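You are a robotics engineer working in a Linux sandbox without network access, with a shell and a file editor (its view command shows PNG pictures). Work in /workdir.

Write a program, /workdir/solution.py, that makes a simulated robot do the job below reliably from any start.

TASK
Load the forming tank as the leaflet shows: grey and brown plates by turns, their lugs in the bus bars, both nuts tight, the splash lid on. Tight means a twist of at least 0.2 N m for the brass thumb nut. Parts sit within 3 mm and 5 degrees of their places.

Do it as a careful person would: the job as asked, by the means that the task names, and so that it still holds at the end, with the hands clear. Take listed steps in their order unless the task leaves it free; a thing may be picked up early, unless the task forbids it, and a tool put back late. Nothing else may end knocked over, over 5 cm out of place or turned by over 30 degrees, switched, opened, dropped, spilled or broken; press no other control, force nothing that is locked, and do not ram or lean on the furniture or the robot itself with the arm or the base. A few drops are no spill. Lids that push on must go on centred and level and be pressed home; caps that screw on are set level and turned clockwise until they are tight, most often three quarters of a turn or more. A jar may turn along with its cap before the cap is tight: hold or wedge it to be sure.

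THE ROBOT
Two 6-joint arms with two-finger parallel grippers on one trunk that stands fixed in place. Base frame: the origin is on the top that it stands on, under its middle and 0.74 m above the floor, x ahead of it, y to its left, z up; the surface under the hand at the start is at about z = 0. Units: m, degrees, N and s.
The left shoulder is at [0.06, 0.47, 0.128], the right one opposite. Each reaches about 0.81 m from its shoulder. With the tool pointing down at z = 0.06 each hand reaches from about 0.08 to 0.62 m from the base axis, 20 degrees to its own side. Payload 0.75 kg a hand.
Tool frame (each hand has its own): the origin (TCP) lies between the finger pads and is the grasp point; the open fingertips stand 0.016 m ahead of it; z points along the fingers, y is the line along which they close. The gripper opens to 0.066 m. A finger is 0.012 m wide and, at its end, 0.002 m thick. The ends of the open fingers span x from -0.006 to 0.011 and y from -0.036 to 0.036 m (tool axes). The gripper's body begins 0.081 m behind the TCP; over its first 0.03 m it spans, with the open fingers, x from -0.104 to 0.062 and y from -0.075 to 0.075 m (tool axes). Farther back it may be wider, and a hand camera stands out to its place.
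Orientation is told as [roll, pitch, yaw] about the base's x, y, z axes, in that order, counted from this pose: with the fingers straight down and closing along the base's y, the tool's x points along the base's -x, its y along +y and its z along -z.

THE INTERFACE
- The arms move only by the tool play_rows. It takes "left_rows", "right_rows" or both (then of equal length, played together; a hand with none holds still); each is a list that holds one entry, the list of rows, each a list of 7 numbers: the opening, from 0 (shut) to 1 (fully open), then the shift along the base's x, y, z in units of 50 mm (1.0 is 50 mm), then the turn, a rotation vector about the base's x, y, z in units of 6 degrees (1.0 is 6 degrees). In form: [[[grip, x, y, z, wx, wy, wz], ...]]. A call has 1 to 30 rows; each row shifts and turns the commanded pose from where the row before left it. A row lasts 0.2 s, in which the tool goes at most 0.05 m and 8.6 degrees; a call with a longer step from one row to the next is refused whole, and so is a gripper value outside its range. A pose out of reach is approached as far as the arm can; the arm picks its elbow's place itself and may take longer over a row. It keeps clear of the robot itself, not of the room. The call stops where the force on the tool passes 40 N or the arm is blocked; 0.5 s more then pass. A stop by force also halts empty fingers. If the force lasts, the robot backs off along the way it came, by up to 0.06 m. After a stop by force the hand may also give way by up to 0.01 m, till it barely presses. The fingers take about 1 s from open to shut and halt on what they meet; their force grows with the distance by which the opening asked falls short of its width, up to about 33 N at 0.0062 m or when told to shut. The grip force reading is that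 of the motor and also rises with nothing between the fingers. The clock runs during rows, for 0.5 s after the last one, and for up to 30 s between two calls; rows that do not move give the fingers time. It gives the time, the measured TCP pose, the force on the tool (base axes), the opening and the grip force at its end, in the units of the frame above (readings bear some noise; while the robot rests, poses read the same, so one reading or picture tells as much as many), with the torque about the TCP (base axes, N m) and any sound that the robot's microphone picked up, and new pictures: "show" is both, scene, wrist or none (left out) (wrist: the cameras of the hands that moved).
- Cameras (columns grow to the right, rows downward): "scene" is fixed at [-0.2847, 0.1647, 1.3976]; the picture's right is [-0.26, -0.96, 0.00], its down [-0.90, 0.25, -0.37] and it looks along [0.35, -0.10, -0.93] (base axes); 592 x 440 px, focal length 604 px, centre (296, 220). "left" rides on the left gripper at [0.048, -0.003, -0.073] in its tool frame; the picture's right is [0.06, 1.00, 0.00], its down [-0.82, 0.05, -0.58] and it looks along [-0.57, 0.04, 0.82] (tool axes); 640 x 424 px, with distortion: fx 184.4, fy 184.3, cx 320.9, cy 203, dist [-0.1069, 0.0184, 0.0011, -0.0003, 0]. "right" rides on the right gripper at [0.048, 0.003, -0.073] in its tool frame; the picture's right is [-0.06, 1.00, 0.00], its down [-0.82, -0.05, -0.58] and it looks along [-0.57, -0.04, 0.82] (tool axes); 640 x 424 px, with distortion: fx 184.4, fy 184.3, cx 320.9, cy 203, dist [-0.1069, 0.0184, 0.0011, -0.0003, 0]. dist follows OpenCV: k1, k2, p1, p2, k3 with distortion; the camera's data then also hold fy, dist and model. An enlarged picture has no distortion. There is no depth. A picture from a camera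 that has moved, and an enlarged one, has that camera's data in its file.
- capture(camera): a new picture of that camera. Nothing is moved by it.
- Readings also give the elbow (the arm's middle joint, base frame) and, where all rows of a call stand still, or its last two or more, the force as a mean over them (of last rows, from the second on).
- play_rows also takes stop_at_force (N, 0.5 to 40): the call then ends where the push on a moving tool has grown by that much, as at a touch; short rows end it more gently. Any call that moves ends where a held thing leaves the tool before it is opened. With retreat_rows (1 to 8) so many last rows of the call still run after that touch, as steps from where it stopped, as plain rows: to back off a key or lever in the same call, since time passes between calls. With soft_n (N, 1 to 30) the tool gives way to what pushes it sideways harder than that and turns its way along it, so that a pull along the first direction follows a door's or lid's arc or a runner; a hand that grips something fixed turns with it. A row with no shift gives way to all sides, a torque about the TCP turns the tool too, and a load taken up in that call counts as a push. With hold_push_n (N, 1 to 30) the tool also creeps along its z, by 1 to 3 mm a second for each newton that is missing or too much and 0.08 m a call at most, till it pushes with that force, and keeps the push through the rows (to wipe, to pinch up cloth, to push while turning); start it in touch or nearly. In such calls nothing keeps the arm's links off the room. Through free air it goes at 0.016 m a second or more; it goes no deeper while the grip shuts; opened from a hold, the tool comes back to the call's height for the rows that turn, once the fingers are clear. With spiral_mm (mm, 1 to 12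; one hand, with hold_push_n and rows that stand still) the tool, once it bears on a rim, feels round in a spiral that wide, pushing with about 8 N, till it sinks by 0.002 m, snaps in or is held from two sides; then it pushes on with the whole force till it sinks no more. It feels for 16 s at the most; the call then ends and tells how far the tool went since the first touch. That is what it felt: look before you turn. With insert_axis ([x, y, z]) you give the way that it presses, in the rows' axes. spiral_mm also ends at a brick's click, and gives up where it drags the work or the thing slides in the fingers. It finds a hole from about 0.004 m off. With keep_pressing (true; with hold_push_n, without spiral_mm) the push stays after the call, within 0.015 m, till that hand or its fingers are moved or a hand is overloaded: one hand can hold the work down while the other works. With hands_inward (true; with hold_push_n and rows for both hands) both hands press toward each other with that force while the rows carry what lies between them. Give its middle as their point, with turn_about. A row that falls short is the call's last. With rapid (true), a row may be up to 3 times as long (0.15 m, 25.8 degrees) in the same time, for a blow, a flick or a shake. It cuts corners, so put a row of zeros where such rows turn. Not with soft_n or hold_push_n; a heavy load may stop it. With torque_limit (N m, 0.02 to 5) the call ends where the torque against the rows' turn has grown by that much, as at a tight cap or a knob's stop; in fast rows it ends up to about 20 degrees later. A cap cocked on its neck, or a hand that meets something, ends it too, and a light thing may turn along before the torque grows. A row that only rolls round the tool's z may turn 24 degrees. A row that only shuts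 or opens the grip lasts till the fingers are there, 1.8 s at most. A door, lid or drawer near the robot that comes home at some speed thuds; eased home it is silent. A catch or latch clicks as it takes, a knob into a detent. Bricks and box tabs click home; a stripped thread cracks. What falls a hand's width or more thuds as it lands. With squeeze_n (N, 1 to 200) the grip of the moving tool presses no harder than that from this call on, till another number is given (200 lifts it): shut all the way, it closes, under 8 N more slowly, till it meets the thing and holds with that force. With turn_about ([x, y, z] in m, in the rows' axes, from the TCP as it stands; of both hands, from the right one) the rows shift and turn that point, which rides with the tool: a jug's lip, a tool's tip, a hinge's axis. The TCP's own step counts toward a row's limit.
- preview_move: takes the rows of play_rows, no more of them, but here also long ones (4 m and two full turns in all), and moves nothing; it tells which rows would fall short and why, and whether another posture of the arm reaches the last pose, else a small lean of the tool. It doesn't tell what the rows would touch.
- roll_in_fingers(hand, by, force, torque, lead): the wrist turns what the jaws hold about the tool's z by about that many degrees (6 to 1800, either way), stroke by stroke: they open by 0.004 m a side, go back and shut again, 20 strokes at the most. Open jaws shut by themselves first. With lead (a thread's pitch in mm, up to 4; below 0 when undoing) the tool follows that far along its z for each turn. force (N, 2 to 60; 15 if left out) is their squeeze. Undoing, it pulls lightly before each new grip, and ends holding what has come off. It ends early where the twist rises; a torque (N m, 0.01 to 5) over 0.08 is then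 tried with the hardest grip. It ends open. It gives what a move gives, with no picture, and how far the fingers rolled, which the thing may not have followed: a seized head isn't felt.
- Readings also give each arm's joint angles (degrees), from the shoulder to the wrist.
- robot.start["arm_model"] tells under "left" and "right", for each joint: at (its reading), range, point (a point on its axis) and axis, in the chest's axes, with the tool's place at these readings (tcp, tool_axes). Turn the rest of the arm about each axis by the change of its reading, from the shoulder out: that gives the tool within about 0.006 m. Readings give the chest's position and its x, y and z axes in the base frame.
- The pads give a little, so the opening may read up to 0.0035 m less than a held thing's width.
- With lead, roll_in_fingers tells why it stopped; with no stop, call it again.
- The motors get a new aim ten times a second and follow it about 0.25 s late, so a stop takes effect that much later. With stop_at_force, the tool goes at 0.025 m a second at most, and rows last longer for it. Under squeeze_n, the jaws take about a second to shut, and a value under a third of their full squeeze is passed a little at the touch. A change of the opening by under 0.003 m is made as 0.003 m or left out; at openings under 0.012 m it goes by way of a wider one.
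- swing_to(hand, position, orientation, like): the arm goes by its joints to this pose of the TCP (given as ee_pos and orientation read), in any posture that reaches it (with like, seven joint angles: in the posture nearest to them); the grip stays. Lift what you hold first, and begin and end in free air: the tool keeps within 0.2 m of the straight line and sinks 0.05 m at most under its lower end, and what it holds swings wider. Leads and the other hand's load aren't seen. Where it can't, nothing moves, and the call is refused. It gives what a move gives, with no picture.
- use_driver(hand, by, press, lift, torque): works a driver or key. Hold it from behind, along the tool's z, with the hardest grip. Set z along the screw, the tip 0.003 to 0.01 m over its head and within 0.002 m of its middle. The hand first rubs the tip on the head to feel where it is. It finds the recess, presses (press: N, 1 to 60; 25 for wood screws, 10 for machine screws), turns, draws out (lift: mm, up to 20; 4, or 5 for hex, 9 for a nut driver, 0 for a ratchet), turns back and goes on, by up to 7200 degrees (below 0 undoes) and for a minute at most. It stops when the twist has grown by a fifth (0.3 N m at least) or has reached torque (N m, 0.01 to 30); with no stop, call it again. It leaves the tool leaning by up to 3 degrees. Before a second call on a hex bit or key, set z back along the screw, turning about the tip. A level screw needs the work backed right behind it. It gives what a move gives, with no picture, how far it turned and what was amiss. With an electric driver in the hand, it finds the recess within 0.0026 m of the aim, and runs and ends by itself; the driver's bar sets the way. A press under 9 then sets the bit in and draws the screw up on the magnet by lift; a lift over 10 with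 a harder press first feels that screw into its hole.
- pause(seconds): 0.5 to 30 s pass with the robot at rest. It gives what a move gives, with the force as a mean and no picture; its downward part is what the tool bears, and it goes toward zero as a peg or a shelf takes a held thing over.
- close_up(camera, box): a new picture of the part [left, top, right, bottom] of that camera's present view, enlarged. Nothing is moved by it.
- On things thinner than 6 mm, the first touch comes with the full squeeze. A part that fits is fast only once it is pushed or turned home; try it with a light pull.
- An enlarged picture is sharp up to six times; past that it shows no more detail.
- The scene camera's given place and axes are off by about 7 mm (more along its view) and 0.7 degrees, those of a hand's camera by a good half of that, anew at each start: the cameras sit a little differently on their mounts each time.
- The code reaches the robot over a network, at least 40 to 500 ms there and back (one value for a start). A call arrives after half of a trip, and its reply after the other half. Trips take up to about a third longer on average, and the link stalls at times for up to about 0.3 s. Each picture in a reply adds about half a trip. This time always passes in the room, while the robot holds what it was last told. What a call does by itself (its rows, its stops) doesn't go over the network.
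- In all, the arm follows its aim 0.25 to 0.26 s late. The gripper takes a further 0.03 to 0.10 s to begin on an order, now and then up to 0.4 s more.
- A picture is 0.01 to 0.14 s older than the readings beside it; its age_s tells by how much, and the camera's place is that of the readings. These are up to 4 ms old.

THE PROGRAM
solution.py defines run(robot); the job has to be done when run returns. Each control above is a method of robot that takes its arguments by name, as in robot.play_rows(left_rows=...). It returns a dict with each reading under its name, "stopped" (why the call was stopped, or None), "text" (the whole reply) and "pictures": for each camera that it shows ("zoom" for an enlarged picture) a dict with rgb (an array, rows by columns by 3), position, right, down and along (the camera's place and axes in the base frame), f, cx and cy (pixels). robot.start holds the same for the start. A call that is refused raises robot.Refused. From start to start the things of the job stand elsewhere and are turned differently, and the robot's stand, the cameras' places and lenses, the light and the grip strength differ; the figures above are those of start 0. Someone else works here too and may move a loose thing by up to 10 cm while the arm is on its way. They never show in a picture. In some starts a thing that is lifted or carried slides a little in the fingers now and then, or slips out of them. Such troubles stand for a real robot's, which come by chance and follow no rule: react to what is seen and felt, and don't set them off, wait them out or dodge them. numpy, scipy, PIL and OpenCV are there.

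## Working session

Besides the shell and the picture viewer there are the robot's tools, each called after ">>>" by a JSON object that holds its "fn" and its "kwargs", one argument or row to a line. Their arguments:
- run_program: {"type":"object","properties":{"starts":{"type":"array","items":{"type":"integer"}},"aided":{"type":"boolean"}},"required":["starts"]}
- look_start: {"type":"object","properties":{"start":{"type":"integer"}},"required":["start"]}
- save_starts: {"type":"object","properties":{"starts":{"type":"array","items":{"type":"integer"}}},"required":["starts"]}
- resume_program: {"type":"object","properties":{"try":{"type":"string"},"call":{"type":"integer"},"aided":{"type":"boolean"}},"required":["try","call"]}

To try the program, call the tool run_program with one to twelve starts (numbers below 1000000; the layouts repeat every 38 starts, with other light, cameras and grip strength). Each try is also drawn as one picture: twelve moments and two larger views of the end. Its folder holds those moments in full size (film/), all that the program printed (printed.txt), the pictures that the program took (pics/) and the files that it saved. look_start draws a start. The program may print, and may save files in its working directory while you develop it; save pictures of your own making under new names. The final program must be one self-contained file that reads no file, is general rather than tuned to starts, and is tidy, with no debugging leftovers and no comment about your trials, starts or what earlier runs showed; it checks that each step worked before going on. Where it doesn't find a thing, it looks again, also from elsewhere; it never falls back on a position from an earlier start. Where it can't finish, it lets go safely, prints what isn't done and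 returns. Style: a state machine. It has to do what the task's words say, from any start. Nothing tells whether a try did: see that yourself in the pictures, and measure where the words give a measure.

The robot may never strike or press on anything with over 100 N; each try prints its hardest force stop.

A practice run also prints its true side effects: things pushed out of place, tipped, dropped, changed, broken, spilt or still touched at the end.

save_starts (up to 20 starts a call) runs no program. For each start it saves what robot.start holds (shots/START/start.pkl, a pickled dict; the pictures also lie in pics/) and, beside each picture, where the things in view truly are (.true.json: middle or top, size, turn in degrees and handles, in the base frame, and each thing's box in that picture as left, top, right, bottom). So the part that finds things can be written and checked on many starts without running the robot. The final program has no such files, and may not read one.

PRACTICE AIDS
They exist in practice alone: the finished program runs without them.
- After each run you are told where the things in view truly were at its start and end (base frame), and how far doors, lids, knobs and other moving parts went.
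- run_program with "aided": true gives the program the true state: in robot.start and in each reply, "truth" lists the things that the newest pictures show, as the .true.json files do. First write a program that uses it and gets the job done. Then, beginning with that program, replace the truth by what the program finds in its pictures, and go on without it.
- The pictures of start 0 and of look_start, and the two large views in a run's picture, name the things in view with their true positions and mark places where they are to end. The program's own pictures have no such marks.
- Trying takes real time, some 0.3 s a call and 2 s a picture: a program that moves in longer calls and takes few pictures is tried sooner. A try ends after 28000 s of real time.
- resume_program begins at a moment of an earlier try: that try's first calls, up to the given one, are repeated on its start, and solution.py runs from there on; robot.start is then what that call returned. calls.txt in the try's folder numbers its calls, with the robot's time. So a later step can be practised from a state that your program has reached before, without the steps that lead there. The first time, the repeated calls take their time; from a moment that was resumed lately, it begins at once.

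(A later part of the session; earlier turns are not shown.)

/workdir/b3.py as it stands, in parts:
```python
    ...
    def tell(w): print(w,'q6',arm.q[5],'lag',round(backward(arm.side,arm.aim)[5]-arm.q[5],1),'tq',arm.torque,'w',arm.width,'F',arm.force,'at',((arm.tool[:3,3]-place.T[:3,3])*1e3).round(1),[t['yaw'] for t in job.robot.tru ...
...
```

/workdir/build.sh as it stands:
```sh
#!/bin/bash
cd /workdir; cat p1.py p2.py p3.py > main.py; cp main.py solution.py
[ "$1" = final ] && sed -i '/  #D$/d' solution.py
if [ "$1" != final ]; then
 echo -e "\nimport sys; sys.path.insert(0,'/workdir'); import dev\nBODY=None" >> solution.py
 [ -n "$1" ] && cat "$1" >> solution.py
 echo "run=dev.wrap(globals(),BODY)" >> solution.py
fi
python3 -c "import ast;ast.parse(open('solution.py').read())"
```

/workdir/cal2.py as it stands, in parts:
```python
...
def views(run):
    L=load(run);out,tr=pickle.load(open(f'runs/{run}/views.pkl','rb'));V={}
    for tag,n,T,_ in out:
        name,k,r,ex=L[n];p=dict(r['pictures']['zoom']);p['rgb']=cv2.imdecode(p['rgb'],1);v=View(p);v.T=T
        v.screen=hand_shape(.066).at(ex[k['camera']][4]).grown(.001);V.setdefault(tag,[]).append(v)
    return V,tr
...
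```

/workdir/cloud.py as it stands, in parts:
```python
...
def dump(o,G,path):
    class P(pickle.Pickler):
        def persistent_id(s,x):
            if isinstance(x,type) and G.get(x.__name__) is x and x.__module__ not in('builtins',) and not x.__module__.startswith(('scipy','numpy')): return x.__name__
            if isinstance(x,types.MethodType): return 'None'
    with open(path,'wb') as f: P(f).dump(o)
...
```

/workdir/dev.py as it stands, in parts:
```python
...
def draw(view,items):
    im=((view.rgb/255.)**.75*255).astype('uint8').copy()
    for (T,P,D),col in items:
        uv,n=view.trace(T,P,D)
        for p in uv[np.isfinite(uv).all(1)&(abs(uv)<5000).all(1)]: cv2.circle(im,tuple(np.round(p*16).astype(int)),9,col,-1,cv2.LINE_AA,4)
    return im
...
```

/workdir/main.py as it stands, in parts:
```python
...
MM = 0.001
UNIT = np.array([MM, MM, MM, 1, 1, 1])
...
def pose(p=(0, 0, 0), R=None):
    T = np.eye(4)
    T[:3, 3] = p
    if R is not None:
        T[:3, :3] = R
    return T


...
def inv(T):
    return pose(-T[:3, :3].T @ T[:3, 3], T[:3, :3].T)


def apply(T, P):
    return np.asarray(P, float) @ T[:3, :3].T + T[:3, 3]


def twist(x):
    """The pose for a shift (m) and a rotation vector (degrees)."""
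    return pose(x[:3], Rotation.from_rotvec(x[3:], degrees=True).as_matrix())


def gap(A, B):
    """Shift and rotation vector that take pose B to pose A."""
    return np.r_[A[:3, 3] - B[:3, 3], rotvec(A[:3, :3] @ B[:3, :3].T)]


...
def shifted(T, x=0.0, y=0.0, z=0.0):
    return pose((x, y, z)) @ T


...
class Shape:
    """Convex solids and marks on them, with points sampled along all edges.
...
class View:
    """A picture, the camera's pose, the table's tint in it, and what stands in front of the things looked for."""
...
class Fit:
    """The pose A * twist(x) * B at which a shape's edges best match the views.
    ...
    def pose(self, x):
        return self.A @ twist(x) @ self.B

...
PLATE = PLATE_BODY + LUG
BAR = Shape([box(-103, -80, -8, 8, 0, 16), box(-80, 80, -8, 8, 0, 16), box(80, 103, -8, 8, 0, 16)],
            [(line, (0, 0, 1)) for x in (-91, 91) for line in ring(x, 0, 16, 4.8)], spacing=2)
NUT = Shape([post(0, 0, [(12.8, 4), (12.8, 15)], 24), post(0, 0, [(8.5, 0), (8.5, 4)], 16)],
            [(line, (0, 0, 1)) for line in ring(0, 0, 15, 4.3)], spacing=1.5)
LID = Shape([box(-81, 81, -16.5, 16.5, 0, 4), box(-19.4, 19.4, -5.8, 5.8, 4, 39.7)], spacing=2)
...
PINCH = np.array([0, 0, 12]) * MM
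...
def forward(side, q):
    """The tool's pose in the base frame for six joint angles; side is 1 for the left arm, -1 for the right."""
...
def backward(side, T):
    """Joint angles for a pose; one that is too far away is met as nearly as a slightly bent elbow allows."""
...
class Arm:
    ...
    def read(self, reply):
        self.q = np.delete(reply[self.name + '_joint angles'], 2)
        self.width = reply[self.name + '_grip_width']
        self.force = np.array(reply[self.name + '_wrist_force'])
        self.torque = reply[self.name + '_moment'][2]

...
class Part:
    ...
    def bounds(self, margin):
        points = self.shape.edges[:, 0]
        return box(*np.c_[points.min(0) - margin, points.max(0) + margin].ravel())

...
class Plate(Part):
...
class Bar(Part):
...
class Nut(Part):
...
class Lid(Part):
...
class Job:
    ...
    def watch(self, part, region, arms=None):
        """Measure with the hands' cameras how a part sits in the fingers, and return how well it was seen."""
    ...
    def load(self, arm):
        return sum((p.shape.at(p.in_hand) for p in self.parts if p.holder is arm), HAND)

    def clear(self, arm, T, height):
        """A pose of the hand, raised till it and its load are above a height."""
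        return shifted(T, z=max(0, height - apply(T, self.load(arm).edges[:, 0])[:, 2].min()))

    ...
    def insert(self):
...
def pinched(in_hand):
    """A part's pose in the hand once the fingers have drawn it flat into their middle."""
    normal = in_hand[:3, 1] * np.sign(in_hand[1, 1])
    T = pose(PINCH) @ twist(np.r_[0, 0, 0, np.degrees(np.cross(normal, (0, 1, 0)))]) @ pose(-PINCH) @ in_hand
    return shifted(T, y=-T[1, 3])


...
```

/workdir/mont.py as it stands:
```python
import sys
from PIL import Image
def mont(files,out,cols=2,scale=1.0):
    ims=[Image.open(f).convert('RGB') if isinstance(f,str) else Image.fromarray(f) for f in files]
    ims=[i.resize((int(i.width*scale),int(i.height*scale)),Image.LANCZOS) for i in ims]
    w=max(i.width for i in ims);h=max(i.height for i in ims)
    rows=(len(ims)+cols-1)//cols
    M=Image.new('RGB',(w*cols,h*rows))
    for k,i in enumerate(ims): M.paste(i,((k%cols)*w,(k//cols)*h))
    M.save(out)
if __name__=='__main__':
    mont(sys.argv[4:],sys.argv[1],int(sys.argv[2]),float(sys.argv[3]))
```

View /workdir/v/a.png

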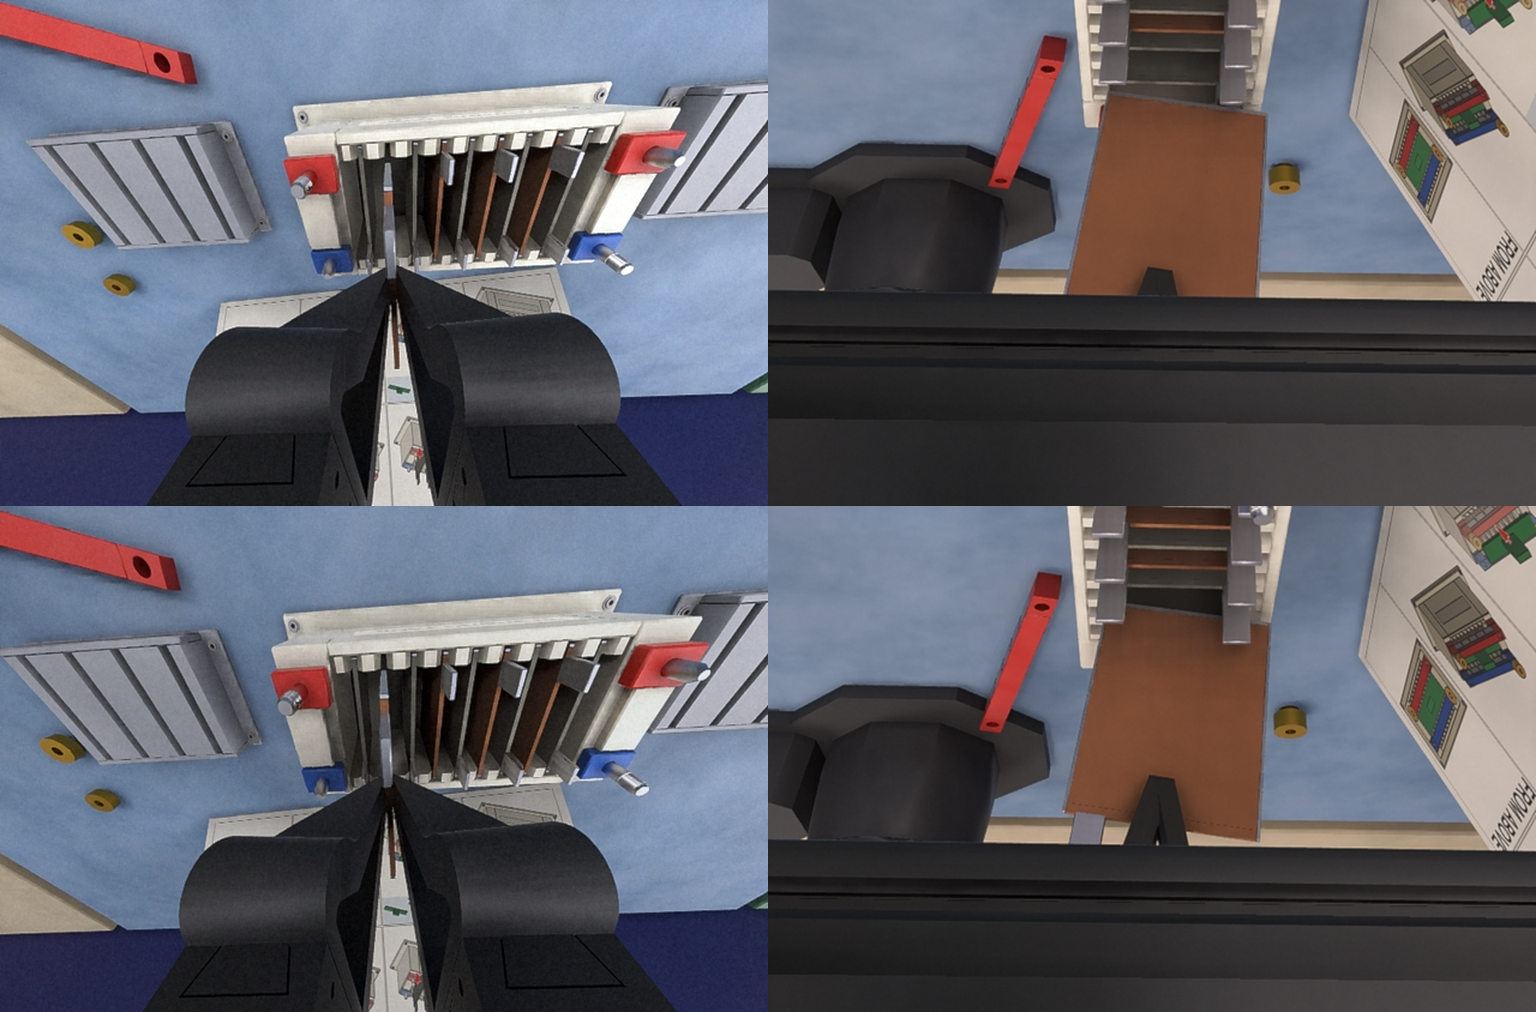

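```bash
cd /workdir; ./build.sh; tail -4 solution.py
```

```text
import sys; sys.path.insert(0,'/workdir'); import dev
BODY=None
run=dev.wrap(globals(),BODY)
```

>>> {"fn": "run_program", "kwargs": {
  "starts": [40],
  "aided": true
}}

```text
start 40: the program ran to its end; ended at 936 s after 615 calls; force stops 0; side effects: none; picture: runs/030_start40/film.png
truly, at the start (base frame, m): small negative plate middle [0.255, 0.306, 0.058], turned -90.0 degrees; small negative plate middle [0.255, 0.275, 0.058], turned 90.0 degrees; small negative plate middle [0.255, 0.238, 0.058], turned -90.0 degrees; small negative plate middle [0.255, 0.204, 0.058], turned 90.0 degrees; small negative plate middle [0.255, 0.173, 0.058], turned -90.0 degrees; small positive plate middle [0.255, -0.221, 0.058], turned -90.0 degrees; small positive plate middle [0.255, -0.252, 0.058], turned 90.0 degrees; small positive plate middle [0.255, -0.289, 0.058], turned -90.0 degrees; small positive plate middle [0.255, -0.323, 0.058], turned 90.0 degrees; red bus bar middle [0.152, -0.306, 0.008], turned -105.0 degrees; blue bus bar middle [0.082, 0.225, 0.008], turned 32.0 degrees; splash lid middle [0.135, 0.041, 0.02], turned -88.0 degrees; brass thumb nut middle [0.354, -0.4, 0.008], turned 47.0 degrees; brass thumb nut middle [0.291, -0.388, 0.008], turned 4.0 degrees; tank leaflet middle [0.474, -0.081, 0.133], turned -86.0 degrees
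truly, at the end (base frame, m): small negative plate middle [0.26, -0.02, 0.06], turned -90.0 degrees; small negative plate middle [0.261, 0.044, 0.06], turned -90.0 degrees; small negative plate middle [0.26, -0.052, 0.06], turned -90.0 degrees; small negative plate middle [0.26, 0.011, 0.06], turned -90.0 degrees; small negative plate middle [0.26, -0.084, 0.06], turned -90.0 degrees; small positive plate middle [0.261, -0.036, 0.06], turned 90.0 degrees; small positive plate middle [0.261, -0.004, 0.06], turned 90.0 degrees; small positive plate middle [0.26, -0.068, 0.06], turned 90.0 degrees; small positive plate middle [0.26, 0.028, 0.06], turned 90.0 degrees; red bus bar middle [0.233, -0.021, 0.111], turned -90.0 degrees; blue bus bar middle [0.286, -0.02, 0.111], turned 90.0 degrees; splash lid middle [0.26, -0.019, 0.112], turned -90.0 degrees; brass thumb nut middle [0.287, 0.071, 0.126], turned 90.0 degrees; brass thumb nut middle [0.233, -0.111, 0.126], turned 64.0 degrees; tank leaflet middle [0.474, -0.081, 0.133], turned -86.0 degrees
[187 297s] SLID 3.5 0.76 0.83 [-2.9 -0.1 -3.1  0.   0.  -0.1]
[191 303s] SLID 3.5 0.67 0.75 [ 2.7 -0.3  3.2  0.4  0.   0.1]
[280 422s] SLID 3.5 0.66 0.71 [-1.7 -0.  -6.6  0.5 -4.5  0.3]
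[615 936s] The tank is loaded.
real 1387 s, in calls 1234 s, cpu 158 s, calls 615, cal [258.97 -19.08  -0.23  -0.03  -0.36  -0.28  -0.28   0.57   1.06  -1.38  -0.5    0.43   3.04   0.48   4.37]
```

```bash
cd /workdir; R=runs/030_start40; awk -F'[[ ]' '$2>=270 && $2<=305' $R/log.txt; awk '$1>=274 && $1<=296' $R/fits.txt | cut -c1-200
```

```text
[270 405s] CHECK [0.81 0.79] [ 1.1  0.1 -0.1 -0.1 -0.1 -0.2]
[270 405s] lug 0.64 0.61
[270 405s] MOVE right brown plate -> brown plate in slot 8 2.5 [0. 0. 0.] 0 14
[276 419s] grip 0.0015 [-0.   0.8  0.8 -0.1 -0.1  0.3] [1.6 2.  5.9]
[280 422s] SLID 3.5 0.66 0.71 [-1.7 -0.  -6.6  0.5 -4.5  0.3]
[280 422s] lifted 0.71 [ 3.1  0.2  7.2 -0.5  4.4 -0.3]
[284 431s] miss [ 5.   2.3  1.5  0.4 -1.8 -0.5]
[288 435s] miss [ 0.8  0.   0.4 -0.2 -0.3 -0.4]
[289 438s] lower 81 [-0.1  0.1 -2.2  0.  -0.1  0. ] [1.8 2.2 1.1]
[291 438s] entered [ -0.2  -0.5 -12.9  -0.   -0.    0.1] -12.9
[292 442s] lower 7 [ 1.9 -0.3  0.9  0.4 -0.3 -0.4] [2.  1.5 2.8]
[298 447s] CHECK [0.77 0.86] [ 0.1  0.7 -0.1  0.3 -0.3 -0. ]
[298 447s] lug 0.69 0.6
[298 447s] MOVE left blue bar -> blue bar 2.5 [-90. -10.  -0.] 0 40
[302 457s] confirm [0.85 0.63 0.76 0.5  0.71] [1.   0.9  1.   0.72 1.  ] [-1.4  1.6 -0.4 -0.  -0.  -0.1]
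[304 459s] confirm [0.9  0.62 0.74 0.5  0.69] [1.   0.9  1.   0.72 1.  ] [-1.  -0.4 -0.2 -0.   0.1  0.1]
279 look<watch [279] [0.75] [1028] x [-1.48  0.91 -1.99  0.   -0.29 -0.01] sig [1.45 1.4  1.99 0.4  0.41 0.41] left [0.59 0.36 0.51 0.1  0.16 0.07] 0.4s
280 look<watch [280] [0.] [] x [0. 0. 0. 0. 0. 0.] sig [1.5  1.49 2.07 0.42 0.42 0.43] left [1.5  1.49 2.07 0.42 0.42 0.43] 0.0s
280 measure<watch [279, 280] [0.66 0.  ] [68] x [-2.01 -0.16 -1.97  0.15 -1.21  0.21] sig [2.  1.  2.5 1.2 2.5 1. ] left [0.72 0.27 1.42 0.56 1.12 0.36] 0.1s
280 measure<watch [279, 280] [0.71 0.  ] [71] x [-1.68 -0.04 -6.63  0.52 -4.5   0.27] sig [7.   1.   5.83 1.2  8.75 1.  ] left [0.63 0.27 2.57 0.41 1.04 0.39] 0.1s
283 look<watch [283] [0.72] [1626] x [ 0.35 -0.84  0.54  0.06  0.72 -0.06] sig [1.52 1.42 2.06 0.41 0.4  0.41] left [0.22 0.13 0.13 0.04 0.1  0.03] 0.5s
284 look<watch [284] [0.75] [311] x [ 0.53 -0.11 -0.54 -0.06  0.15  0.  ] sig [1.51 1.51 2.09 0.43 0.43 0.43] left [0.91 0.87 1.13 0.17 0.21 0.15] 0.3s
284 measure<watch [283, 284] [0.77 0.61] [65, 39] x [-1.78 -0.2  -1.79  0.02  0.95  0.03] sig [2.  1.  2.5 1.2 2.5 1. ] left [0.39 0.23 0.41 0.37 0.37 0.37] 0.1s
284 measure<watch [283, 284] [0.77 0.61] [65, 39] x [-1.87 -0.17 -1.93  0.01  0.97 -0.01] sig [7.   1.   5.83 1.2  8.75 1.  ] left [0.4  0.23 0.42 0.38 0.38 0.37] 0.1s
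287 look<watch [287] [0.73] [1509] x [-0.08  0.02  0.26  0.09  0.08  0.13] sig [1.53 1.42 2.07 0.41 0.4  0.41] left [0.23 0.13 0.14 0.04 0.11 0.04] 0.5s
288 look<watch [288] [0.75] [295] x [ 0.29 -0.07 -0.43 -0.06  0.06 -0.02] sig [1.5  1.5  2.08 0.42 0.42 0.43] left [0.89 0.89 1.21 0.2  0.2  0.15] 0.3s
288 measure<watch [287, 288] [0.79 0.7 ] [69, 40] x [-0.39  0.01 -0.65  0.12  0.3  -0.28] sig [2.  1.  2.5 1.2 2.5 1. ] left [0.35 0.2  0.4  0.35 0.36 0.34] 0.1s
288 measure<watch [287, 288] [0.8  0.69] [67, 41] x [-0.39  0.01 -0.68  0.13  0.23 -0.28] sig [7.   1.   5.83 1.2  8.75 1.  ] left [0.35 0.21 0.4  0.36 0.36 0.35] 0.1s
290 look<watch [290] [0.75] [1407] x [-0.03  0.48 -0.16  0.04  0.08 -0.07] sig [1.53 1.43 2.07 0.41 0.4  0.41] left [0.18 0.12 0.12 0.04 0.1  0.03] 0.4s
291 look<watch [291] [0.7] [476] x [-0.65  0.33  0.1  -0.01 -0.2   0.03] sig [1.5  1.5  2.08 0.42 0.42 0.43] left [0.59 0.67 0.79 0.12 0.16 0.1 ] 0.3s
291 measure<watch [290, 291] [0.85 0.58] [69, 32] x [ 0.07  0.04  0.13  0.15 -0.17 -0.31] sig [2.  1.  2.5 1.2 2.5 1. ] left [0.56 0.18 1.7  0.37 0.67 0.32] 0.1s
291 measure<watch [290, 291] [0.85 0.6 ] [68, 31] x [ 0.12  0.03  0.37  0.16 -0.05 -0.3 ] sig [7.   1.   5.83 1.2  8.75 1.  ] left [0.78 0.19 2.4  0.37 0.86 0.32] 0.1s
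```

```bash
cd /workdir; ls runs/030_start40/ck | tr '\n' ' '; cat runs/028_start40/pics/330_zoom.json; cat cloud.py; cat runs/028_start40/pics/000_left.json
```

```text
0004_choose.pkl 0004_count_plates.pkl 0011_choose.pkl 0011_count_plates.pkl 0017_choose.pkl 0027_insert.pkl 0039_choose.pkl 0050_insert.pkl 0065_choose.pkl 0078_insert.pkl 0090_choose.pkl 0102_insert.pkl 0117_choose.pkl 0129_insert.pkl 0148_choose.pkl 0159_insert.pkl 0175_choose.pkl 0189_insert.pkl 0206_choose.pkl 0218_insert.pkl 0237_choose.pkl 0249_insert.pkl 0270_choose.pkl 0282_insert.pkl 0298_choose.pkl 0312_insert.pkl 0332_choose.pkl 0347_insert.pkl 0358_choose.pkl 0371_insert.pkl 0395_choose.pkl 0395_tighten.pkl 0465_choose.pkl 0479_insert.pkl 0492_choose.pkl 0492_tighten.pkl 0574_choose.pkl 0585_insert.pkl 0613_choose.pkl {"position": [0.2561, 0.3215, 0.2733], "right": [0.9993, 0.0383, 0.0012], "down": [0.0307, -0.8192, 0.5727], "along": [0.0229, -0.5723, -0.8198], "f": 656.0, "cx": 378.9, "cy": -301.9, "age_s": 0.013}import pickle,types
def dump(o,G,path):
    class P(pickle.Pickler):
        def persistent_id(s,x):
            if isinstance(x,type) and G.get(x.__name__) is x and x.__module__ not in('builtins',) and not x.__module__.startswith(('scipy','numpy')): return x.__name__
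            if isinstance(x,types.MethodType): return 'None'
    with open(path,'wb') as f: P(f).dump(o)
def load(G,path):
    class U(pickle.Unpickler):
        def persistent_load(s,n): return G.get(n)
    return U(open(path,'rb')).load()
{"position": [0.2343, 0.0513, 0.3407], "right": [-0.0535, 0.9984, 0.0157], "down": [0.8221, 0.035, 0.5683], "along": [0.5669, 0.0433, -0.8226], "f": 184.4, "cx": 320.9, "cy": 203.0, "fy": 184.3, "dist": [-0.1069, 0.0184, 0.0011, -0.0003, 0], "model": "radial", "age_s": 0.039}
```

```bash
cd /workdir; cat > o40.py <<'E'
import sys,json,dev,cloud,numpy as np,cv2,os
from PIL import Image
G={'__name__':'sol'};exec(compile(open('main.py').read(),'main.py','exec'),G);globals().update({k:v for k,v in G.items() if not k.startswith('__')})
P='runs/028_start40/pics/'
def pic(n,kind='zoom'):
    d=json.load(open(P+'%03d_%s.json'%(n,kind)));d['rgb']=np.array(Image.open(P+'%03d_%s.png'%(n,kind)).convert('RGB'));return d
job=cloud.load(G,'runs/030_start40/ck/0270_choose.pkl')
job2=cloud.load(G,'runs/030_start40/ck/0282_insert.pkl')
job=job2
L,R=job.arms
m0={}
for a,n in ((L,'left'),(R,'right')):
    import pickle
    st=dev.Rec(None,'runs/030_start40/log.pkl').start
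    m0[a]=inv(forward(a.side,np.delete(st[n+'_joint angles'],2)))@View(st['pictures'][n]).given
class Rob:
    def __init__(s): s.q=[]
    def close_up(s,**k): return {'pictures':{'zoom':s.q.pop(0)}}
rob=Rob()
for a in job.arms: a.robot=rob
def setq(a,p):
    q=backward(a.side,View(p).given@inv(m0[a]));a.q=q
part=job.move.part
part.in_hand=inv(job.move.grasp)
init=Fit.__init__
ims=[]
def finit(s,views,shape,A,sigma,*a,**k):
    init(s,views,shape,A,sigma,*a,**k);who=sys._getframe(1).f_code.co_name
    print('  ',who,round(s.score,2),np.round(s.scores,2),[len(o[1]) for o in s.outlines],(s.x/UNIT).round(1),np.array(sigma).round(1))
    if who=='measure' and len(s.outlines)>1:
        for v,Pp,D in s.outlines: ims.append(dev.draw(v,[((s.T,Pp,D),(0,255,0))]))
Fit.__init__=finit
for a,b in ((321,322),(325,326),(329,330),(333,334)):
    pa,pb=pic(a),pic(b);setq(R,pa);setq(L,pb);rob.q=[pa,pb]
    print(a,b)
    print(job.watch(part,apply(part.pose(),part.bounds(.03))),(gap(inv(part.in_hand),job.move.grasp)/UNIT).round(1),(gap(part.pose(),job.move.goal)/UNIT).round(1))
import mont;mont.mont(ims[:4]+ims[-4:],'v/a.png',4,.62)
E
python3 o40.py
```

```text
321 322
   look 0.77 [0.77] [1036] [-1.1  0.6  0.5  0.1 -0.  -0.1] [1.4 1.4 2.  0.4 0.4 0.4]
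   look 0.0 [0.] [] [0. 0. 0. 0. 0. 0.] [1.5 1.5 2.1 0.4 0.4 0.4]
   measure 0.63 [0.63 0.  ] [64] [-1.4 -0.1 -1.9  0.1 -1.2  0. ] [2.  1.  2.5 1.2 2.5 1. ]
   measure 0.7 [0.7 0. ] [57] [-2.6 -0.1 -3.9  0.1 -0.7 -0. ] [7.  1.  5.8 1.2 8.8 1. ]
SLID 3.5 0.63 0.7 [-2.6 -0.1 -3.9  0.1 -0.7 -0. ]
0.6957628738632504 [ 2.8  0.1  3.9 -0.1  0.7  0. ] [  -7.3 -222.3  136.    -0.3   -0.2 -179.1]
325 326
   look 0.73 [0.73] [1679] [ 1.  -1.3  0.4  0.   0.7  0. ] [1.5 1.4 2.1 0.4 0.4 0.4]
   look 0.76 [0.76] [393] [-0.8  0.8 -0.6 -0.2  0.1 -0.4] [1.5 1.5 2.1 0.4 0.4 0.4]
   measure 0.71 [0.61 0.9 ] [62, 32] [ 1.4 -0.3  4.5  0.8  0.6  0.2] [2.  1.  2.5 1.2 2.5 1. ]
   measure 0.7 [0.6  0.89] [62, 32] [ 2.  -0.4  5.  -0.1  0.4  0.1] [7.  1.  5.8 1.2 8.8 1. ]
0.709619776409642 [ 1.3  0.4 -0.6 -0.8  0.1 -0.2] [  8.7   1.4 101.   -0.2  -6.4  -0.1]
329 330
   look 0.73 [0.73] [1641] [ 0.2 -0.1 -0.  -0.   0.1  0. ] [1.5 1.4 2.1 0.4 0.4 0.4]
   look 0.77 [0.77] [385] [-0.1  0.3 -0.2 -0.1 -0.   0. ] [1.5 1.5 2.1 0.4 0.4 0.4]
   measure 0.67 [0.57 0.8 ] [62, 44] [ 0.7  0.1  0.1  0.6 -0.5 -0.1] [2.  1.  2.5 1.2 2.5 1. ]
   measure 0.67 [0.57 0.81] [62, 44] [ 0.8  0.1  0.1  0.6 -0.5 -0.1] [7.  1.  5.8 1.2 8.8 1. ]
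0.665225049181461 [ 0.7  0.1 -0.7 -0.6  0.6  0.1] [ 6.3 -0.8 97.9 -0.8 -6.5  0. ]
333 334
   look 0.74 [0.74] [1563] [-0.  -0.   0.1  0.   0.   0. ] [1.5 1.4 2.1 0.4 0.4 0.4]
   look 0.73 [0.73] [434] [ 0.2 -0.1 -0.   0.  -0.  -0. ] [1.5 1.5 2.1 0.4 0.4 0.4]
   measure 0.67 [0.68 0.66] [64, 49] [-0.5 -0.  -1.9  0.4 -0.4 -0.2] [2.  1.  2.5 1.2 2.5 1. ]
   measure 0.66 [0.67 0.65] [63, 49] [-0.5  0.  -2.   0.4 -0.5 -0.2] [7.  1.  5.8 1.2 8.8 1. ]
0.6668601233638226 [ 1.3  0.1  1.2 -0.4  1.1  0.2] [ 6.4 -0.7 83.2 -0.4 -5.9  0. ]
```

```bash
cd /workdir; python3 - <<'E'
s=open('o40.py').read()
i=s.index('for a,b in ((321')
s=s[:i]+'''
for dz in (0,4,8,-4):
  ims.clear()
  pa=pic(325);setq(R,pa)
  T=shifted(job.move.goal,x=.003,z=.101+dz*.001)
  part.in_hand=inv(R.tool)@T
  print('START',dz,(gap(inv(part.in_hand),job.move.grasp)/UNIT).round(1))
  for a,b in ((325,326),(329,330),(333,334)):
    pa,pb=pic(a),pic(b);setq(R,pa);setq(L,pb);rob.q=[pa,pb]
    print(a,b)
    print(job.watch(part,apply(part.pose(),part.bounds(.03))),(gap(inv(part.in_hand),job.move.grasp)/UNIT).round(1),(gap(part.pose(),job.move.goal)/UNIT).round(1))
  if dz==4: import mont;mont.mont(ims[:4]+ims[-4:],'v/a.png',4,.62)
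'''
open('o40b.py','w').write(s)
E
python3 o40b.py | grep -v ' look'
```

```text
START 0 [ 4.6 -0.5  0.  -0.7  5.9 -0.3]
325 326
   measure 0.67 [0.6  0.83] [72, 31] [ 0.7 -0.2  1.   0.   4.9  0. ] [2.  1.  2.5 1.2 2.5 1. ]
   measure 0.69 [0.59 0.92] [65, 30] [ 2.6 -0.3  0.8  0.3  5.4  0.1] [7.  1.  5.8 1.2 8.8 1. ]
0.6697168014189189 [ 2.9  0.2 -1.  -0.   1.  -0. ] [  9.    2.4 101.5   0.6  -5.6  -0.2]
329 330
   measure 0.66 [0.57 0.79] [62, 44] [ 2.1  0.1 -0.2  0.5  0.4 -0.1] [2.  1.  2.5 1.2 2.5 1. ]
   measure 0.67 [0.57 0.8 ] [62, 44] [ 2.2 -0.  -0.   0.2  0.4 -0.2] [7.  1.  5.8 1.2 8.8 1. ]
0.662912508248123 [ 0.8  0.  -0.8 -0.5  0.6  0.1] [ 6.4 -0.7 98.  -0.7 -6.5  0. ]
333 334
   measure 0.67 [0.68 0.65] [64, 49] [-0.5 -0.  -2.   0.4 -0.4 -0.2] [2.  1.  2.5 1.2 2.5 1. ]
   measure 0.67 [0.68 0.66] [63, 49] [-0.5  0.1 -2.2  0.6 -0.5 -0.2] [7.  1.  5.8 1.2 8.8 1. ]
0.6660217334323134 [ 1.3  0.1  1.2 -0.4  1.   0.2] [ 6.4 -0.7 83.2 -0.4 -5.9  0. ]
START 4 [ 4.7 -1.4 -5.  -0.6  6.7 -0.3]
325 326
   measure 0.63 [0.68 0.53] [83, 44] [-1.3 -0.1 -4.4  0.   2.7 -0.1] [2.  1.  2.5 1.2 2.5 1. ]
   measure 0.68 [0.59 0.82] [62, 44] [ 2.   0.  -4.7  0.6  6.  -0.2] [7.  1.  5.8 1.2 8.8 1. ]
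SLID 3.5 0.63 0.68 [ 2.   0.  -4.7  0.6  6.  -0.2]
0.6844873451210595 [ 0.9  0.1 -0.5 -0.6  0.7  0.2] [  7.4   1.5 100.9   0.   -6.   -0.5]
329 330
   measure 0.67 [0.58 0.79] [61, 48] [ 0.2  0.1  0.   0.8 -0.  -0.1] [2.  1.  2.5 1.2 2.5 1. ]
   measure 0.67 [0.58 0.79] [62, 48] [ 0.2  0.1 -0.   0.8  0.  -0.1] [7.  1.  5.8 1.2 8.8 1. ]
0.6709235938433972 [ 0.7  0.1 -0.6 -0.8  0.7  0.1] [ 6.3 -1.1 97.7 -0.9 -6.4  0. ]
333 334
   measure 0.66 [0.68 0.64] [64, 50] [-0.5 -0.  -1.8  0.4 -0.4 -0.2] [2.  1.  2.5 1.2 2.5 1. ]
   measure 0.66 [0.67 0.65] [64, 51] [-0.5  0.  -1.8  0.4 -0.4 -0.2] [7.  1.  5.8 1.2 8.8 1. ]
0.6622404945700422 [ 1.3  0.1  1.2 -0.4  1.1  0.2] [ 6.4 -0.7 83.2 -0.4 -5.9  0. ]
START 8 [ 4.7 -1.4 -9.  -0.6  6.7 -0.3]
325 326
   measure 0.58 [0.63 0.49] [82, 44] [-0.8 -0.1 -6.9  0.   3.2 -0.2] [2.  1.  2.5 1.2 2.5 1. ]
   measure 0.68 [0.58 0.82] [62, 44] [ 1.6  0.  -8.6  0.5  6.  -0.2] [7.  1.  5.8 1.2 8.8 1. ]
SLID 3.5 0.58 0.68 [ 1.6  0.  -8.6  0.5  6.  -0.2]
0.6801723586562691 [ 0.9  0.1 -0.6 -0.5  0.7  0.2] [  7.4   1.6 101.    0.1  -6.   -0.5]
329 330
   measure 0.67 [0.58 0.79] [61, 48] [ 0.1  0.1 -0.1  0.8 -0.  -0.1] [2.  1.  2.5 1.2 2.5 1. ]
   measure 0.67 [0.58 0.79] [62, 48] [ 0.1  0.1 -0.1  0.8 -0.  -0.1] [7.  1.  5.8 1.2 8.8 1. ]
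0.670503533155259 [ 0.7  0.1 -0.6 -0.8  0.7  0.1] [ 6.3 -1.1 97.7 -0.9 -6.4  0. ]
333 334
   measure 0.66 [0.68 0.65] [64, 51] [-0.5 -0.  -1.8  0.4 -0.4 -0.2] [2.  1.  2.5 1.2 2.5 1. ]
   measure 0.66 [0.67 0.65] [63, 51] [-0.5  0.  -1.9  0.5 -0.4 -0.2] [7.  1.  5.8 1.2 8.8 1. ]
0.6641641648596923 [ 1.3  0.1  1.2 -0.4  1.1  0.2] [ 6.4 -0.7 83.2 -0.4 -5.9  0. ]
START -4 [ 4.7 -1.4  3.  -0.6  6.7 -0.3]
325 326
   measure 0.68 [0.7  0.64] [84, 43] [-1.2 -0.1  0.6 -0.   2.6 -0.2] [2.  1.  2.5 1.2 2.5 1. ]
   measure 0.7 [0.61 0.83] [63, 44] [ 2.8 -0.   3.1  0.9  6.  -0.2] [7.  1.  5.8 1.2 8.8 1. ]
0.6805186579819624 [ 5.4  0.1  2.4 -0.   4.   0.2] [ 7.4  2.2 97.9  0.6 -2.6 -0.4]
329 330
   measure 0.65 [0.7  0.56] [80, 46] [ 0.3  0.   1.5 -0.  -0.6 -0.2] [2.  1.  2.5 1.2 2.5 1. ]
   measure 0.66 [0.65 0.68] [61, 49] [ 3.5  0.   1.3  0.3  3.1 -0.3] [7.  1.  5.8 1.2 8.8 1. ]
0.6493087320336935 [ 5.2 -0.   0.9  0.   4.7  0.2] [ 5.2 -0.  96.1 -0.1 -2.4  0. ]
333 334
   measure 0.64 [0.69 0.56] [80, 49] [ 0.5 -0.1 -0.1  0.2  1.  -0.2] [2.  1.  2.5 1.2 2.5 1. ]
   measure 0.67 [0.67 0.65] [66, 49] [ 3.  -0.  -0.5  0.5  3.6 -0.2] [7.  1.  5.8 1.2 8.8 1. ]
0.6446970714158705 [ 4.5  0.1  1.  -0.2  3.7  0.2] [ 5.8 -0.5 83.3 -0.2 -3.3  0.1]
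```

```bash
cd /workdir; diff <(head -1530 runs/027_start39/solution.py) <(head -1530 runs/030_start40/solution.py) | head -30; df -h /workdir | tail -1; du -sh runs; cat > wset.py <<'E'
"""collect watch() cases from insert checkpoints"""
import sys,glob,pickle,os,dev,cloud,numpy as np,cv2
G={'__name__':'sol','print':lambda *a,**k:None};exec(compile(open('main.py').read(),'main.py','exec'),G)
Job=G['Job'];os.makedirs('ws',exist_ok=True)
cases=[]
ow,om=Job.watch,Job.measure
def watch(s,part,region,arms=None):
    got=[]
    def measure(s2,p,views,*a,**k): got.append(views);return om(s2,p,views,*a,**k)
    Job.measure=measure;before=part.in_hand
    try: r=ow(s,part,region,arms)
    finally: Job.measure=om
    vs=[dict(png=cv2.imencode('.png',v.rgb)[1],f=v.f,centre=v.centre,T=v.T,hulls=v.screen.hulls,table=v.table) for v in got[0]]
    cases.append(dict(n=R.n,colour=part.colour,kind=type(part).__name__,views=vs,tool=part.holder.tool,before=before,after=part.in_hand,score=r,who=sys._getframe(1).f_code.co_name,goal=s.move.goal))
    return r
Job.watch=watch
for d in sys.argv[1:]:
    cases.clear();R=dev.Rec(None,d+'/log.pkl');R.pr=lambda *a:None
    offs=[]
    while True:
        offs.append(R.f.tell())
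        try: pickle.load(R.f)
        except EOFError: break
    for ck in sorted(glob.glob(d+'/ck/*_insert.pkl')):
        n=int(os.path.basename(ck)[:4]);R.n=n;R.f.seek(offs[n])
        job=cloud.load(G,ck);job.robot=R
        for a in job.arms: a.robot=R
        try: job.insert()
        except (Exception,SystemExit) as e: print(ck,repr(e))
    pickle.dump(cases,open('ws/'+os.path.basename(d)+'.pkl','wb'));print(d,len(cases))
E
export OMP_NUM_THREADS=1 OPENBLAS_NUM_THREADS=1; (timeout 560 python3 wset.py runs/027_start{39,43,44,47,48,51} > ws1.log 2>&1 &  timeout 560 python3 wset.py runs/030_start40 runs/027_start{53,54,59,60,62} > ws2.log 2>&1; wait); cat ws1.log ws2.log | cut -c1-150 | grep -v TEXT
```

```text
662,663c662,663
<     def settle(self, T, within=(1.5, 1.5, 3), point=(0, 0, 0), tilt=1.0, tries=4):
<         """Nudge the tool until a point on it is within so many mm of where pose T puts it."""
---
>     def settle(self, T, within=(1.5, 1.5, 3), point=(0, 0, 0), tilt=1.0, tries=4, push=40):
>         """Nudge the tool until a point on it is within so many mm of where pose T puts it, or it bears on something."""
668c668
<             if attempt < tries:
---
>             if attempt < tries and self.force[2] < push:
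740,741c740
<     turns = (0, 180)
<     rest = 0
---
>     turns, hover, rest = (0, 180), 5 * MM, 0
825c824
<         return [(.5 * tilt + .05 * abs(swing), swing - 60 * arm.side, tilt, (0, 0, 9.5))
---
>         return [(.5 * tilt + .05 * abs(swing), swing - 60 * arm.side, tilt, (0, 0, 9.5 + tilt / 14))
831a831
>     hover = 8 * MM
1150c1150
<             self.line_up(part, at_height(goal, mouth + 5 * MM))
---
>             self.line_up(part, at_height(goal, mouth + part.hover))
1159c1159
<             move.arm.go(shifted(move.arm.tool, z=mouth + 6 * MM - part.pose()[2, 3]), step=.01)
---
>             move.arm.go(shifted(move.arm.tool, z=mouth + part.hover - part.pose()[2, 3]), step=.01)
1321c1321
/dev/vda        252G   19G   63G  23% /
17G	runs
runs/027_start39/ck/0645_insert.pkl SystemExit('replay diverged at 662: close_up vs play_rows')
runs/027_start39 50
runs/027_start43/ck/0593_insert.pkl SystemExit('replay diverged at 600: close_up vs play_rows')
runs/027_start43 47
runs/027_start44/ck/0634_insert.pkl SystemExit('replay diverged at 640: close_up vs play_rows')
runs/027_start44 47
runs/027_start47/ck/0653_insert.pkl SystemExit('replay diverged at 660: close_up vs play_rows')
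runs/027_start47 46
runs/027_start48/ck/0610_insert.pkl SystemExit('replay diverged at 616: close_up vs play_rows')
runs/027_start48 42
runs/027_start51/ck/0685_insert.pkl SystemExit('replay diverged at 691: close_up vs play_rows')
runs/027_start51/ck/0761_insert.pkl SystemExit('replay diverged at 767: play_rows vs close_up')
runs/027_start51 48
runs/030_start40 46
runs/027_start53/ck/0576_insert.pkl SystemExit('replay diverged at 582: close_up vs play_rows')
runs/027_start53 44
runs/027_start54/ck/0687_insert.pkl SystemExit('replay diverged at 706: close_up vs play_rows')
runs/027_start54 51
runs/027_start59/ck/0691_insert.pkl SystemExit('replay diverged at 701: close_up vs play_rows')
runs/027_start59 50
runs/027_start60/ck/0586_insert.pkl SystemExit('replay diverged at 591: play_rows vs close_up')
runs/027_start60 45
runs/027_start62/ck/0665_insert.pkl SystemExit('replay diverged at 671: close_up vs play_rows')
runs/027_start62 55
```

```bash
cd /workdir; cat > wev.py <<'E'
import sys,glob,pickle,numpy as np,cv2,time
np.set_printoptions(precision=2,suppress=True,linewidth=200)
exec(compile(open('main.py').read(),'main.py','exec'))
def mk(d):
    v=View(dict(rgb=cv2.imdecode(d['png'],1),f=d['f'],cx=d['centre'][0],cy=d['centre'][1],right=[1,0,0],down=[0,1,0],along=[0,0,1],position=[0,0,0]))
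    v.T=d['T'];v.screen=Shape();v.screen.hulls=d['hulls'];v.table=d['table'];return v
def M(part,views,sigma,about,T,**k): return Fit(views,part.shape,T@pose(about),sigma,inv(pose(about)),**k)
def old(part,views,about,T):
    fit=M(part,views,part.play,about,T)
    for k in (3.5,10):
        if k<5 or fit.score<.6:
            s=M(part,views,np.multiply(part.play,(k,1,k/1.5,1,min(k,6),1)),about,T)
            if s.score>fit.score+.04: fit=s
    return fit
def eq(f):
    w=[min(len(o[1]),30) for o in f.outlines];sc=[f.scores[i] for i in range(len(f.scores)) if f.scores[i]>0]
    return np.average(sc,weights=w) if len(sc)==len(w) and w else 0
def side(part,views,about,T):
    fit=M(part,views,part.play,about,T)
    for k in (3.5,10):
        if k<5 or fit.score<.6:
            s=M(part,views[1:],np.multiply(part.play,(k,1,k/1.5,1,min(k,6),1)),about,T)
            s=M(part,views,part.play,about,s.T,search=0)
            if eq(s)>eq(fit)+.02: fit=s
    return fit
exec(open('wst.py').read())
def part_of(c):
    return {'Plate':lambda:Plate(c['colour'],PLATE),'Bar':lambda:Bar(c['colour'],BAR),'Nut':lambda:Nut('brass',NUT),'Lid':lambda:Lid('green',LID)}[c['kind']]()
if __name__=='__main__':
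    kind=sys.argv[1];names=sys.argv[2].split(',');stride=int(sys.argv[3]);off=int(sys.argv[4])
    cs=[(f,c) for f in sorted(glob.glob('ws/*.pkl')) for c in pickle.load(open(f,'rb')) if c['kind']==kind][off::stride]
    res={n:[] for n in names}
    for i,(f,c) in enumerate(cs):
        rng=np.random.default_rng(i);views=[mk(d) for d in c['views']];part=part_of(c);ref=c['tool']@c['after']
        corners=part.bounds(0)[::2]
        for rep in range(3):
            about=apply(inv(c['after']),PINCH)
            x=np.r_[rng.uniform(-4,4),0,rng.uniform(-7,7),0,rng.uniform(-7,7),0]*UNIT*(rep>0)
            T=(ref if rep else c['tool']@pinched(c['before']))@pose(about)@twist(x)@pose(-about)
            for n in names:
                fit=globals()[n](part,views,about,T);e=np.linalg.norm(apply(fit.T,corners)-apply(ref,corners),axis=1).max()/MM
                res[n].append((rep>0,e))
                if e>2.5 and n==names[-1]: print(f[3:-4],c['n'],c['who'],c['colour'],n,(x/UNIT).round(1),round(e,1),np.round(fit.scores,2),[len(o[1]) for o in fit.outlines],round(c['score'],2),(gap(fit.T,ref)/UNIT).round(1))
    for n in names:
        r=np.array(res[n])
        for p in (0,1):
            e=r[r[:,0]==p,1];print(n,'perturbed' if p else 'as is',len(e),'>1.5',(e>1.5).sum(),'>2.5',(e>2.5).sum(),'>4',(e>4).sum(),'median',np.median(e).round(2))
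E
touch wst.py; export OMP_NUM_THREADS=1 OPENBLAS_NUM_THREADS=1; (timeout 560 python3 wev.py Plate old,side 2 0 > ws1.log 2>&1 &  timeout 560 python3 wev.py Plate old,side 2 1 > ws2.log 2>&1; wait); tail -n 30 ws1.log ws2.log | cut -c1-190
```

```text
==> ws1.log <==
027_start44 244 line_up brown side [ 1.6  0.  -5.7  0.   6.7  0. ] 3.3 [0.71 0.53] [66, 73] 0.66 [ 0.3 -0.1 -2.8  0.   0.8  0.1]
027_start44 319 enter brown side [-3.2  0.   6.5  0.  -2.5  0. ] 5.3 [0.65 0.56] [82, 49] 0.62 [ 0.1  0.   5.1 -0.  -0.3 -0.4]
027_start44 319 enter brown side [-2.4  0.   5.   0.   0.2  0. ] 5.1 [0.65 0.56] [82, 49] 0.62 [ 0.1  0.   4.9 -0.1 -0.3 -0.4]
027_start51 193 line_up brown side [ 0.  0. -0.  0.  0.  0.] 5.2 [0.   0.72] [169] 0.64 [ 0.   3.8 -0.7  3.2 -0.1 -2. ]
030_start40 58 enter grey side [ 0.6  0.  -3.5  0.   2.3  0. ] 3.2 [0.62 0.71] [59, 46] 0.64 [-0.4 -0.4 -2.7 -0.3  0.8 -0.1]
030_start40 251 line_up brown side [-1.7  0.   3.7  0.  -5.2  0. ] 2.9 [0.61 0.78] [62, 49] 0.71 [ 0.1 -1.3  1.4 -0.9 -1.9  0.1]
old as is 194 >1.5 1 >2.5 0 >4 0 median 0.01
old perturbed 388 >1.5 17 >2.5 6 >4 2 median 0.19
side as is 194 >1.5 3 >2.5 1 >4 1 median 0.01
side perturbed 388 >1.5 15 >2.5 5 >4 2 median 0.19

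==> ws2.log <==
027_start62 244 enter brown side [ 2.4  0.  -3.9  0.   5.5  0. ] 5.8 [0.83 0.94] [78, 39] 0.86 [ 0.7 -0.  -5.1  0.  -1.  -0. ]
030_start40 284 line_up brown side [-3.2  0.   6.5  0.   2.1  0. ] 10.6 [0.6  0.82] [66, 41] 0.71 [ 0.2 -1.   8.7 -0.8 -2.8 -0.2]
030_start40 291 enter brown side [-3.   0.  -6.1  0.   0.7  0. ] 8.9 [0.77 0.69] [49, 32] 0.76 [ 2.2 -0.6 -5.9 -0.3 -4.  -0. ]
old as is 194 >1.5 0 >2.5 0 >4 0 median 0.01
old perturbed 388 >1.5 15 >2.5 6 >4 4 median 0.18
side as is 194 >1.5 1 >2.5 0 >4 0 median 0.01
side perturbed 388 >1.5 11 >2.5 3 >4 3 median 0.18
```

```bash
cd /workdir; cp p3.py p3_c8.py; cp p2.py p2_c8.py; cat ed.py; cat pl.py | head -40; grep -n "pinched" p*.py | grep -v _c; ls runs/027_start56/ck | tail -22 | tr '\n' ' '; sed -n '/30[0-9] /,$p' runs/027_start56/log.txt | grep -n -i "trouble\|MOVE" | head -12
```

```text
def sub(f,a,b,n=1):
    s=open(f).read();assert s.count(a)==n,(a,s.count(a));open(f,'w').write(s.replace(a,b))
def between(f,a,b,new):
    s=open(f).read();i=s.index(a);j=s.index(b,i);open(f,'w').write(s[:i]+new+s[j:])
import json,glob,pickle,sys,time,main;from main import *
np.set_printoptions(precision=1,suppress=True,linewidth=220)
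def truth(s):
    T={}
    for f in glob.glob(f'shots/{s}/pics/*.true.json'):
        for t in json.load(open(f))['things']: T[t['name'],tuple(t['centre'])]=t
    return list(T.values())
def setup(s):
    class R: start=pickle.load(open(f'shots/{s}/start.pkl','rb'))
    job=Job(R);tr=truth(s);job.parts=job.parts[:5];job.uncounted=[];job.leaflet=Shape()
    P=np.array([t['centre'] for t in tr if 'positive' in t['name']]);N=np.array([t['centre'] for t in tr if 'negative' in t['name']])
    y=(P[:,1].mean()+.25) if len(P)==4 else N[:,1].mean()-.26
    job.calibration.x[:2]=(P if len(P) else N)[0,0]*1e3+5,round((y*1e3-30)/50)*50+30
    W=inv(job.calibration.station());nuts=iter(job.parts[3:5])
    for t in tr:
        T=W@pose((*t['centre'][:2],0),turn(t['yaw']))
        if 'bar' in t['name']: job.parts[t['name'][0]=='r'].T=T
        if 'lid' in t['name']: job.parts[2].T=T
        if 'nut' in t['name']: next(nuts).T=T
    lf=[t for t in tr if "leaflet" in t["name"]]
    if lf: job.leaflet=LEAFLET.at(W@pose((*lf[0]["centre"][:2],0),turn(90+wrap(lf[0]["yaw"]-90,180)))).grown(.005)
    for c,(rack,n) in RACKS.items():
        job.parts+=[Plate(c,PLATE,rack@pose((0,(k-(n-1)/2)*RACK_PITCH,RACK_FLOOR),turn(180*((k+(c=='brown'))%2)))) for k in range(n)]
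    return job
if __name__=='__main__':
  main.print=lambda *a:None
  for s in map(int,sys.argv[2:]):
    job=setup(s);out=[];t=time.time()
    if sys.argv[1]=='l':
        for p in job.places[:9]:
            p.done=True;next(q for q in job.parts if q.colour==p.colour and not in_tank(q.T)).T=p.T
    while 1:
        try: st=job.choose()
        except Trouble as e:
            out.append('!!'+str(e));next(p for p in job.places if not p.done).done=True;continue
        if st==job.finish:break
        if st==job.search: out.append('missing');next(p for p in job.places if not p.done).done=True
        if st==job.tighten: next(p for p in job.places if not p.done).done=True
        if st==job.approach:
            m=job.move;a=angles((m.goal@m.grasp)[:3,:3]@DOWN)
p3.py:40:    Each kind is pinched across its own y axis. It gives, in mm: its thickness there, the fingers' opening to
p3.py:247:        about, T = apply(inv(part.in_hand), PINCH), arm.tool @ pinched(part.in_hand)
p3.py:627:        part.in_hand, part.holder, part.seated = pinched(inv(arm.tool) @ part.T), arm, False
p3.py:817:def pinched(in_hand):
0308_recover.pkl 0311_choose.pkl 0313_choose.pkl 0323_recover.pkl 0326_choose.pkl 0328_choose.pkl 0330_recover.pkl 0333_choose.pkl 0335_choose.pkl 0337_recover.pkl 0340_choose.pkl 0342_choose.pkl 0344_recover.pkl 0347_choose.pkl 0349_choose.pkl 0351_recover.pkl 0354_choose.pkl 0356_choose.pkl 0358_recover.pkl 0361_choose.pkl 0363_choose.pkl 0365_recover.pkl 3:[304 454s] MOVE left blue bar -> blue bar 0.5 [-90.   0.   0.] 0 40
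6:[308 461s] Trouble: the blue bar is gone from where it lay
7:[313 471s] MOVE left blue bar -> blue bar 13.9 [-90. -28.  -0.] 180 40
11:[323 488s] Trouble: the blue bar has slipped from the fingers
12:[328 497s] MOVE left blue bar -> blue bar 7.3 [-90. -28.  -0.] 180 40
14:[330 502s] Trouble: the blue bar is gone from where it lay
15:[335 512s] MOVE left blue bar -> blue bar 7.3 [-90. -28.  -0.] 180 40
17:[337 518s] Trouble: the blue bar is gone from where it lay
18:[342 528s] MOVE left blue bar -> blue bar 7.3 [-90. -28.  -0.] 180 40
20:[344 534s] Trouble: the blue bar is gone from where it lay
21:[349 544s] MOVE left blue bar -> blue bar 7.3 [-90. -28.  -0.] 180 40
23:[351 550s] Trouble: the blue bar is gone from where it lay
```

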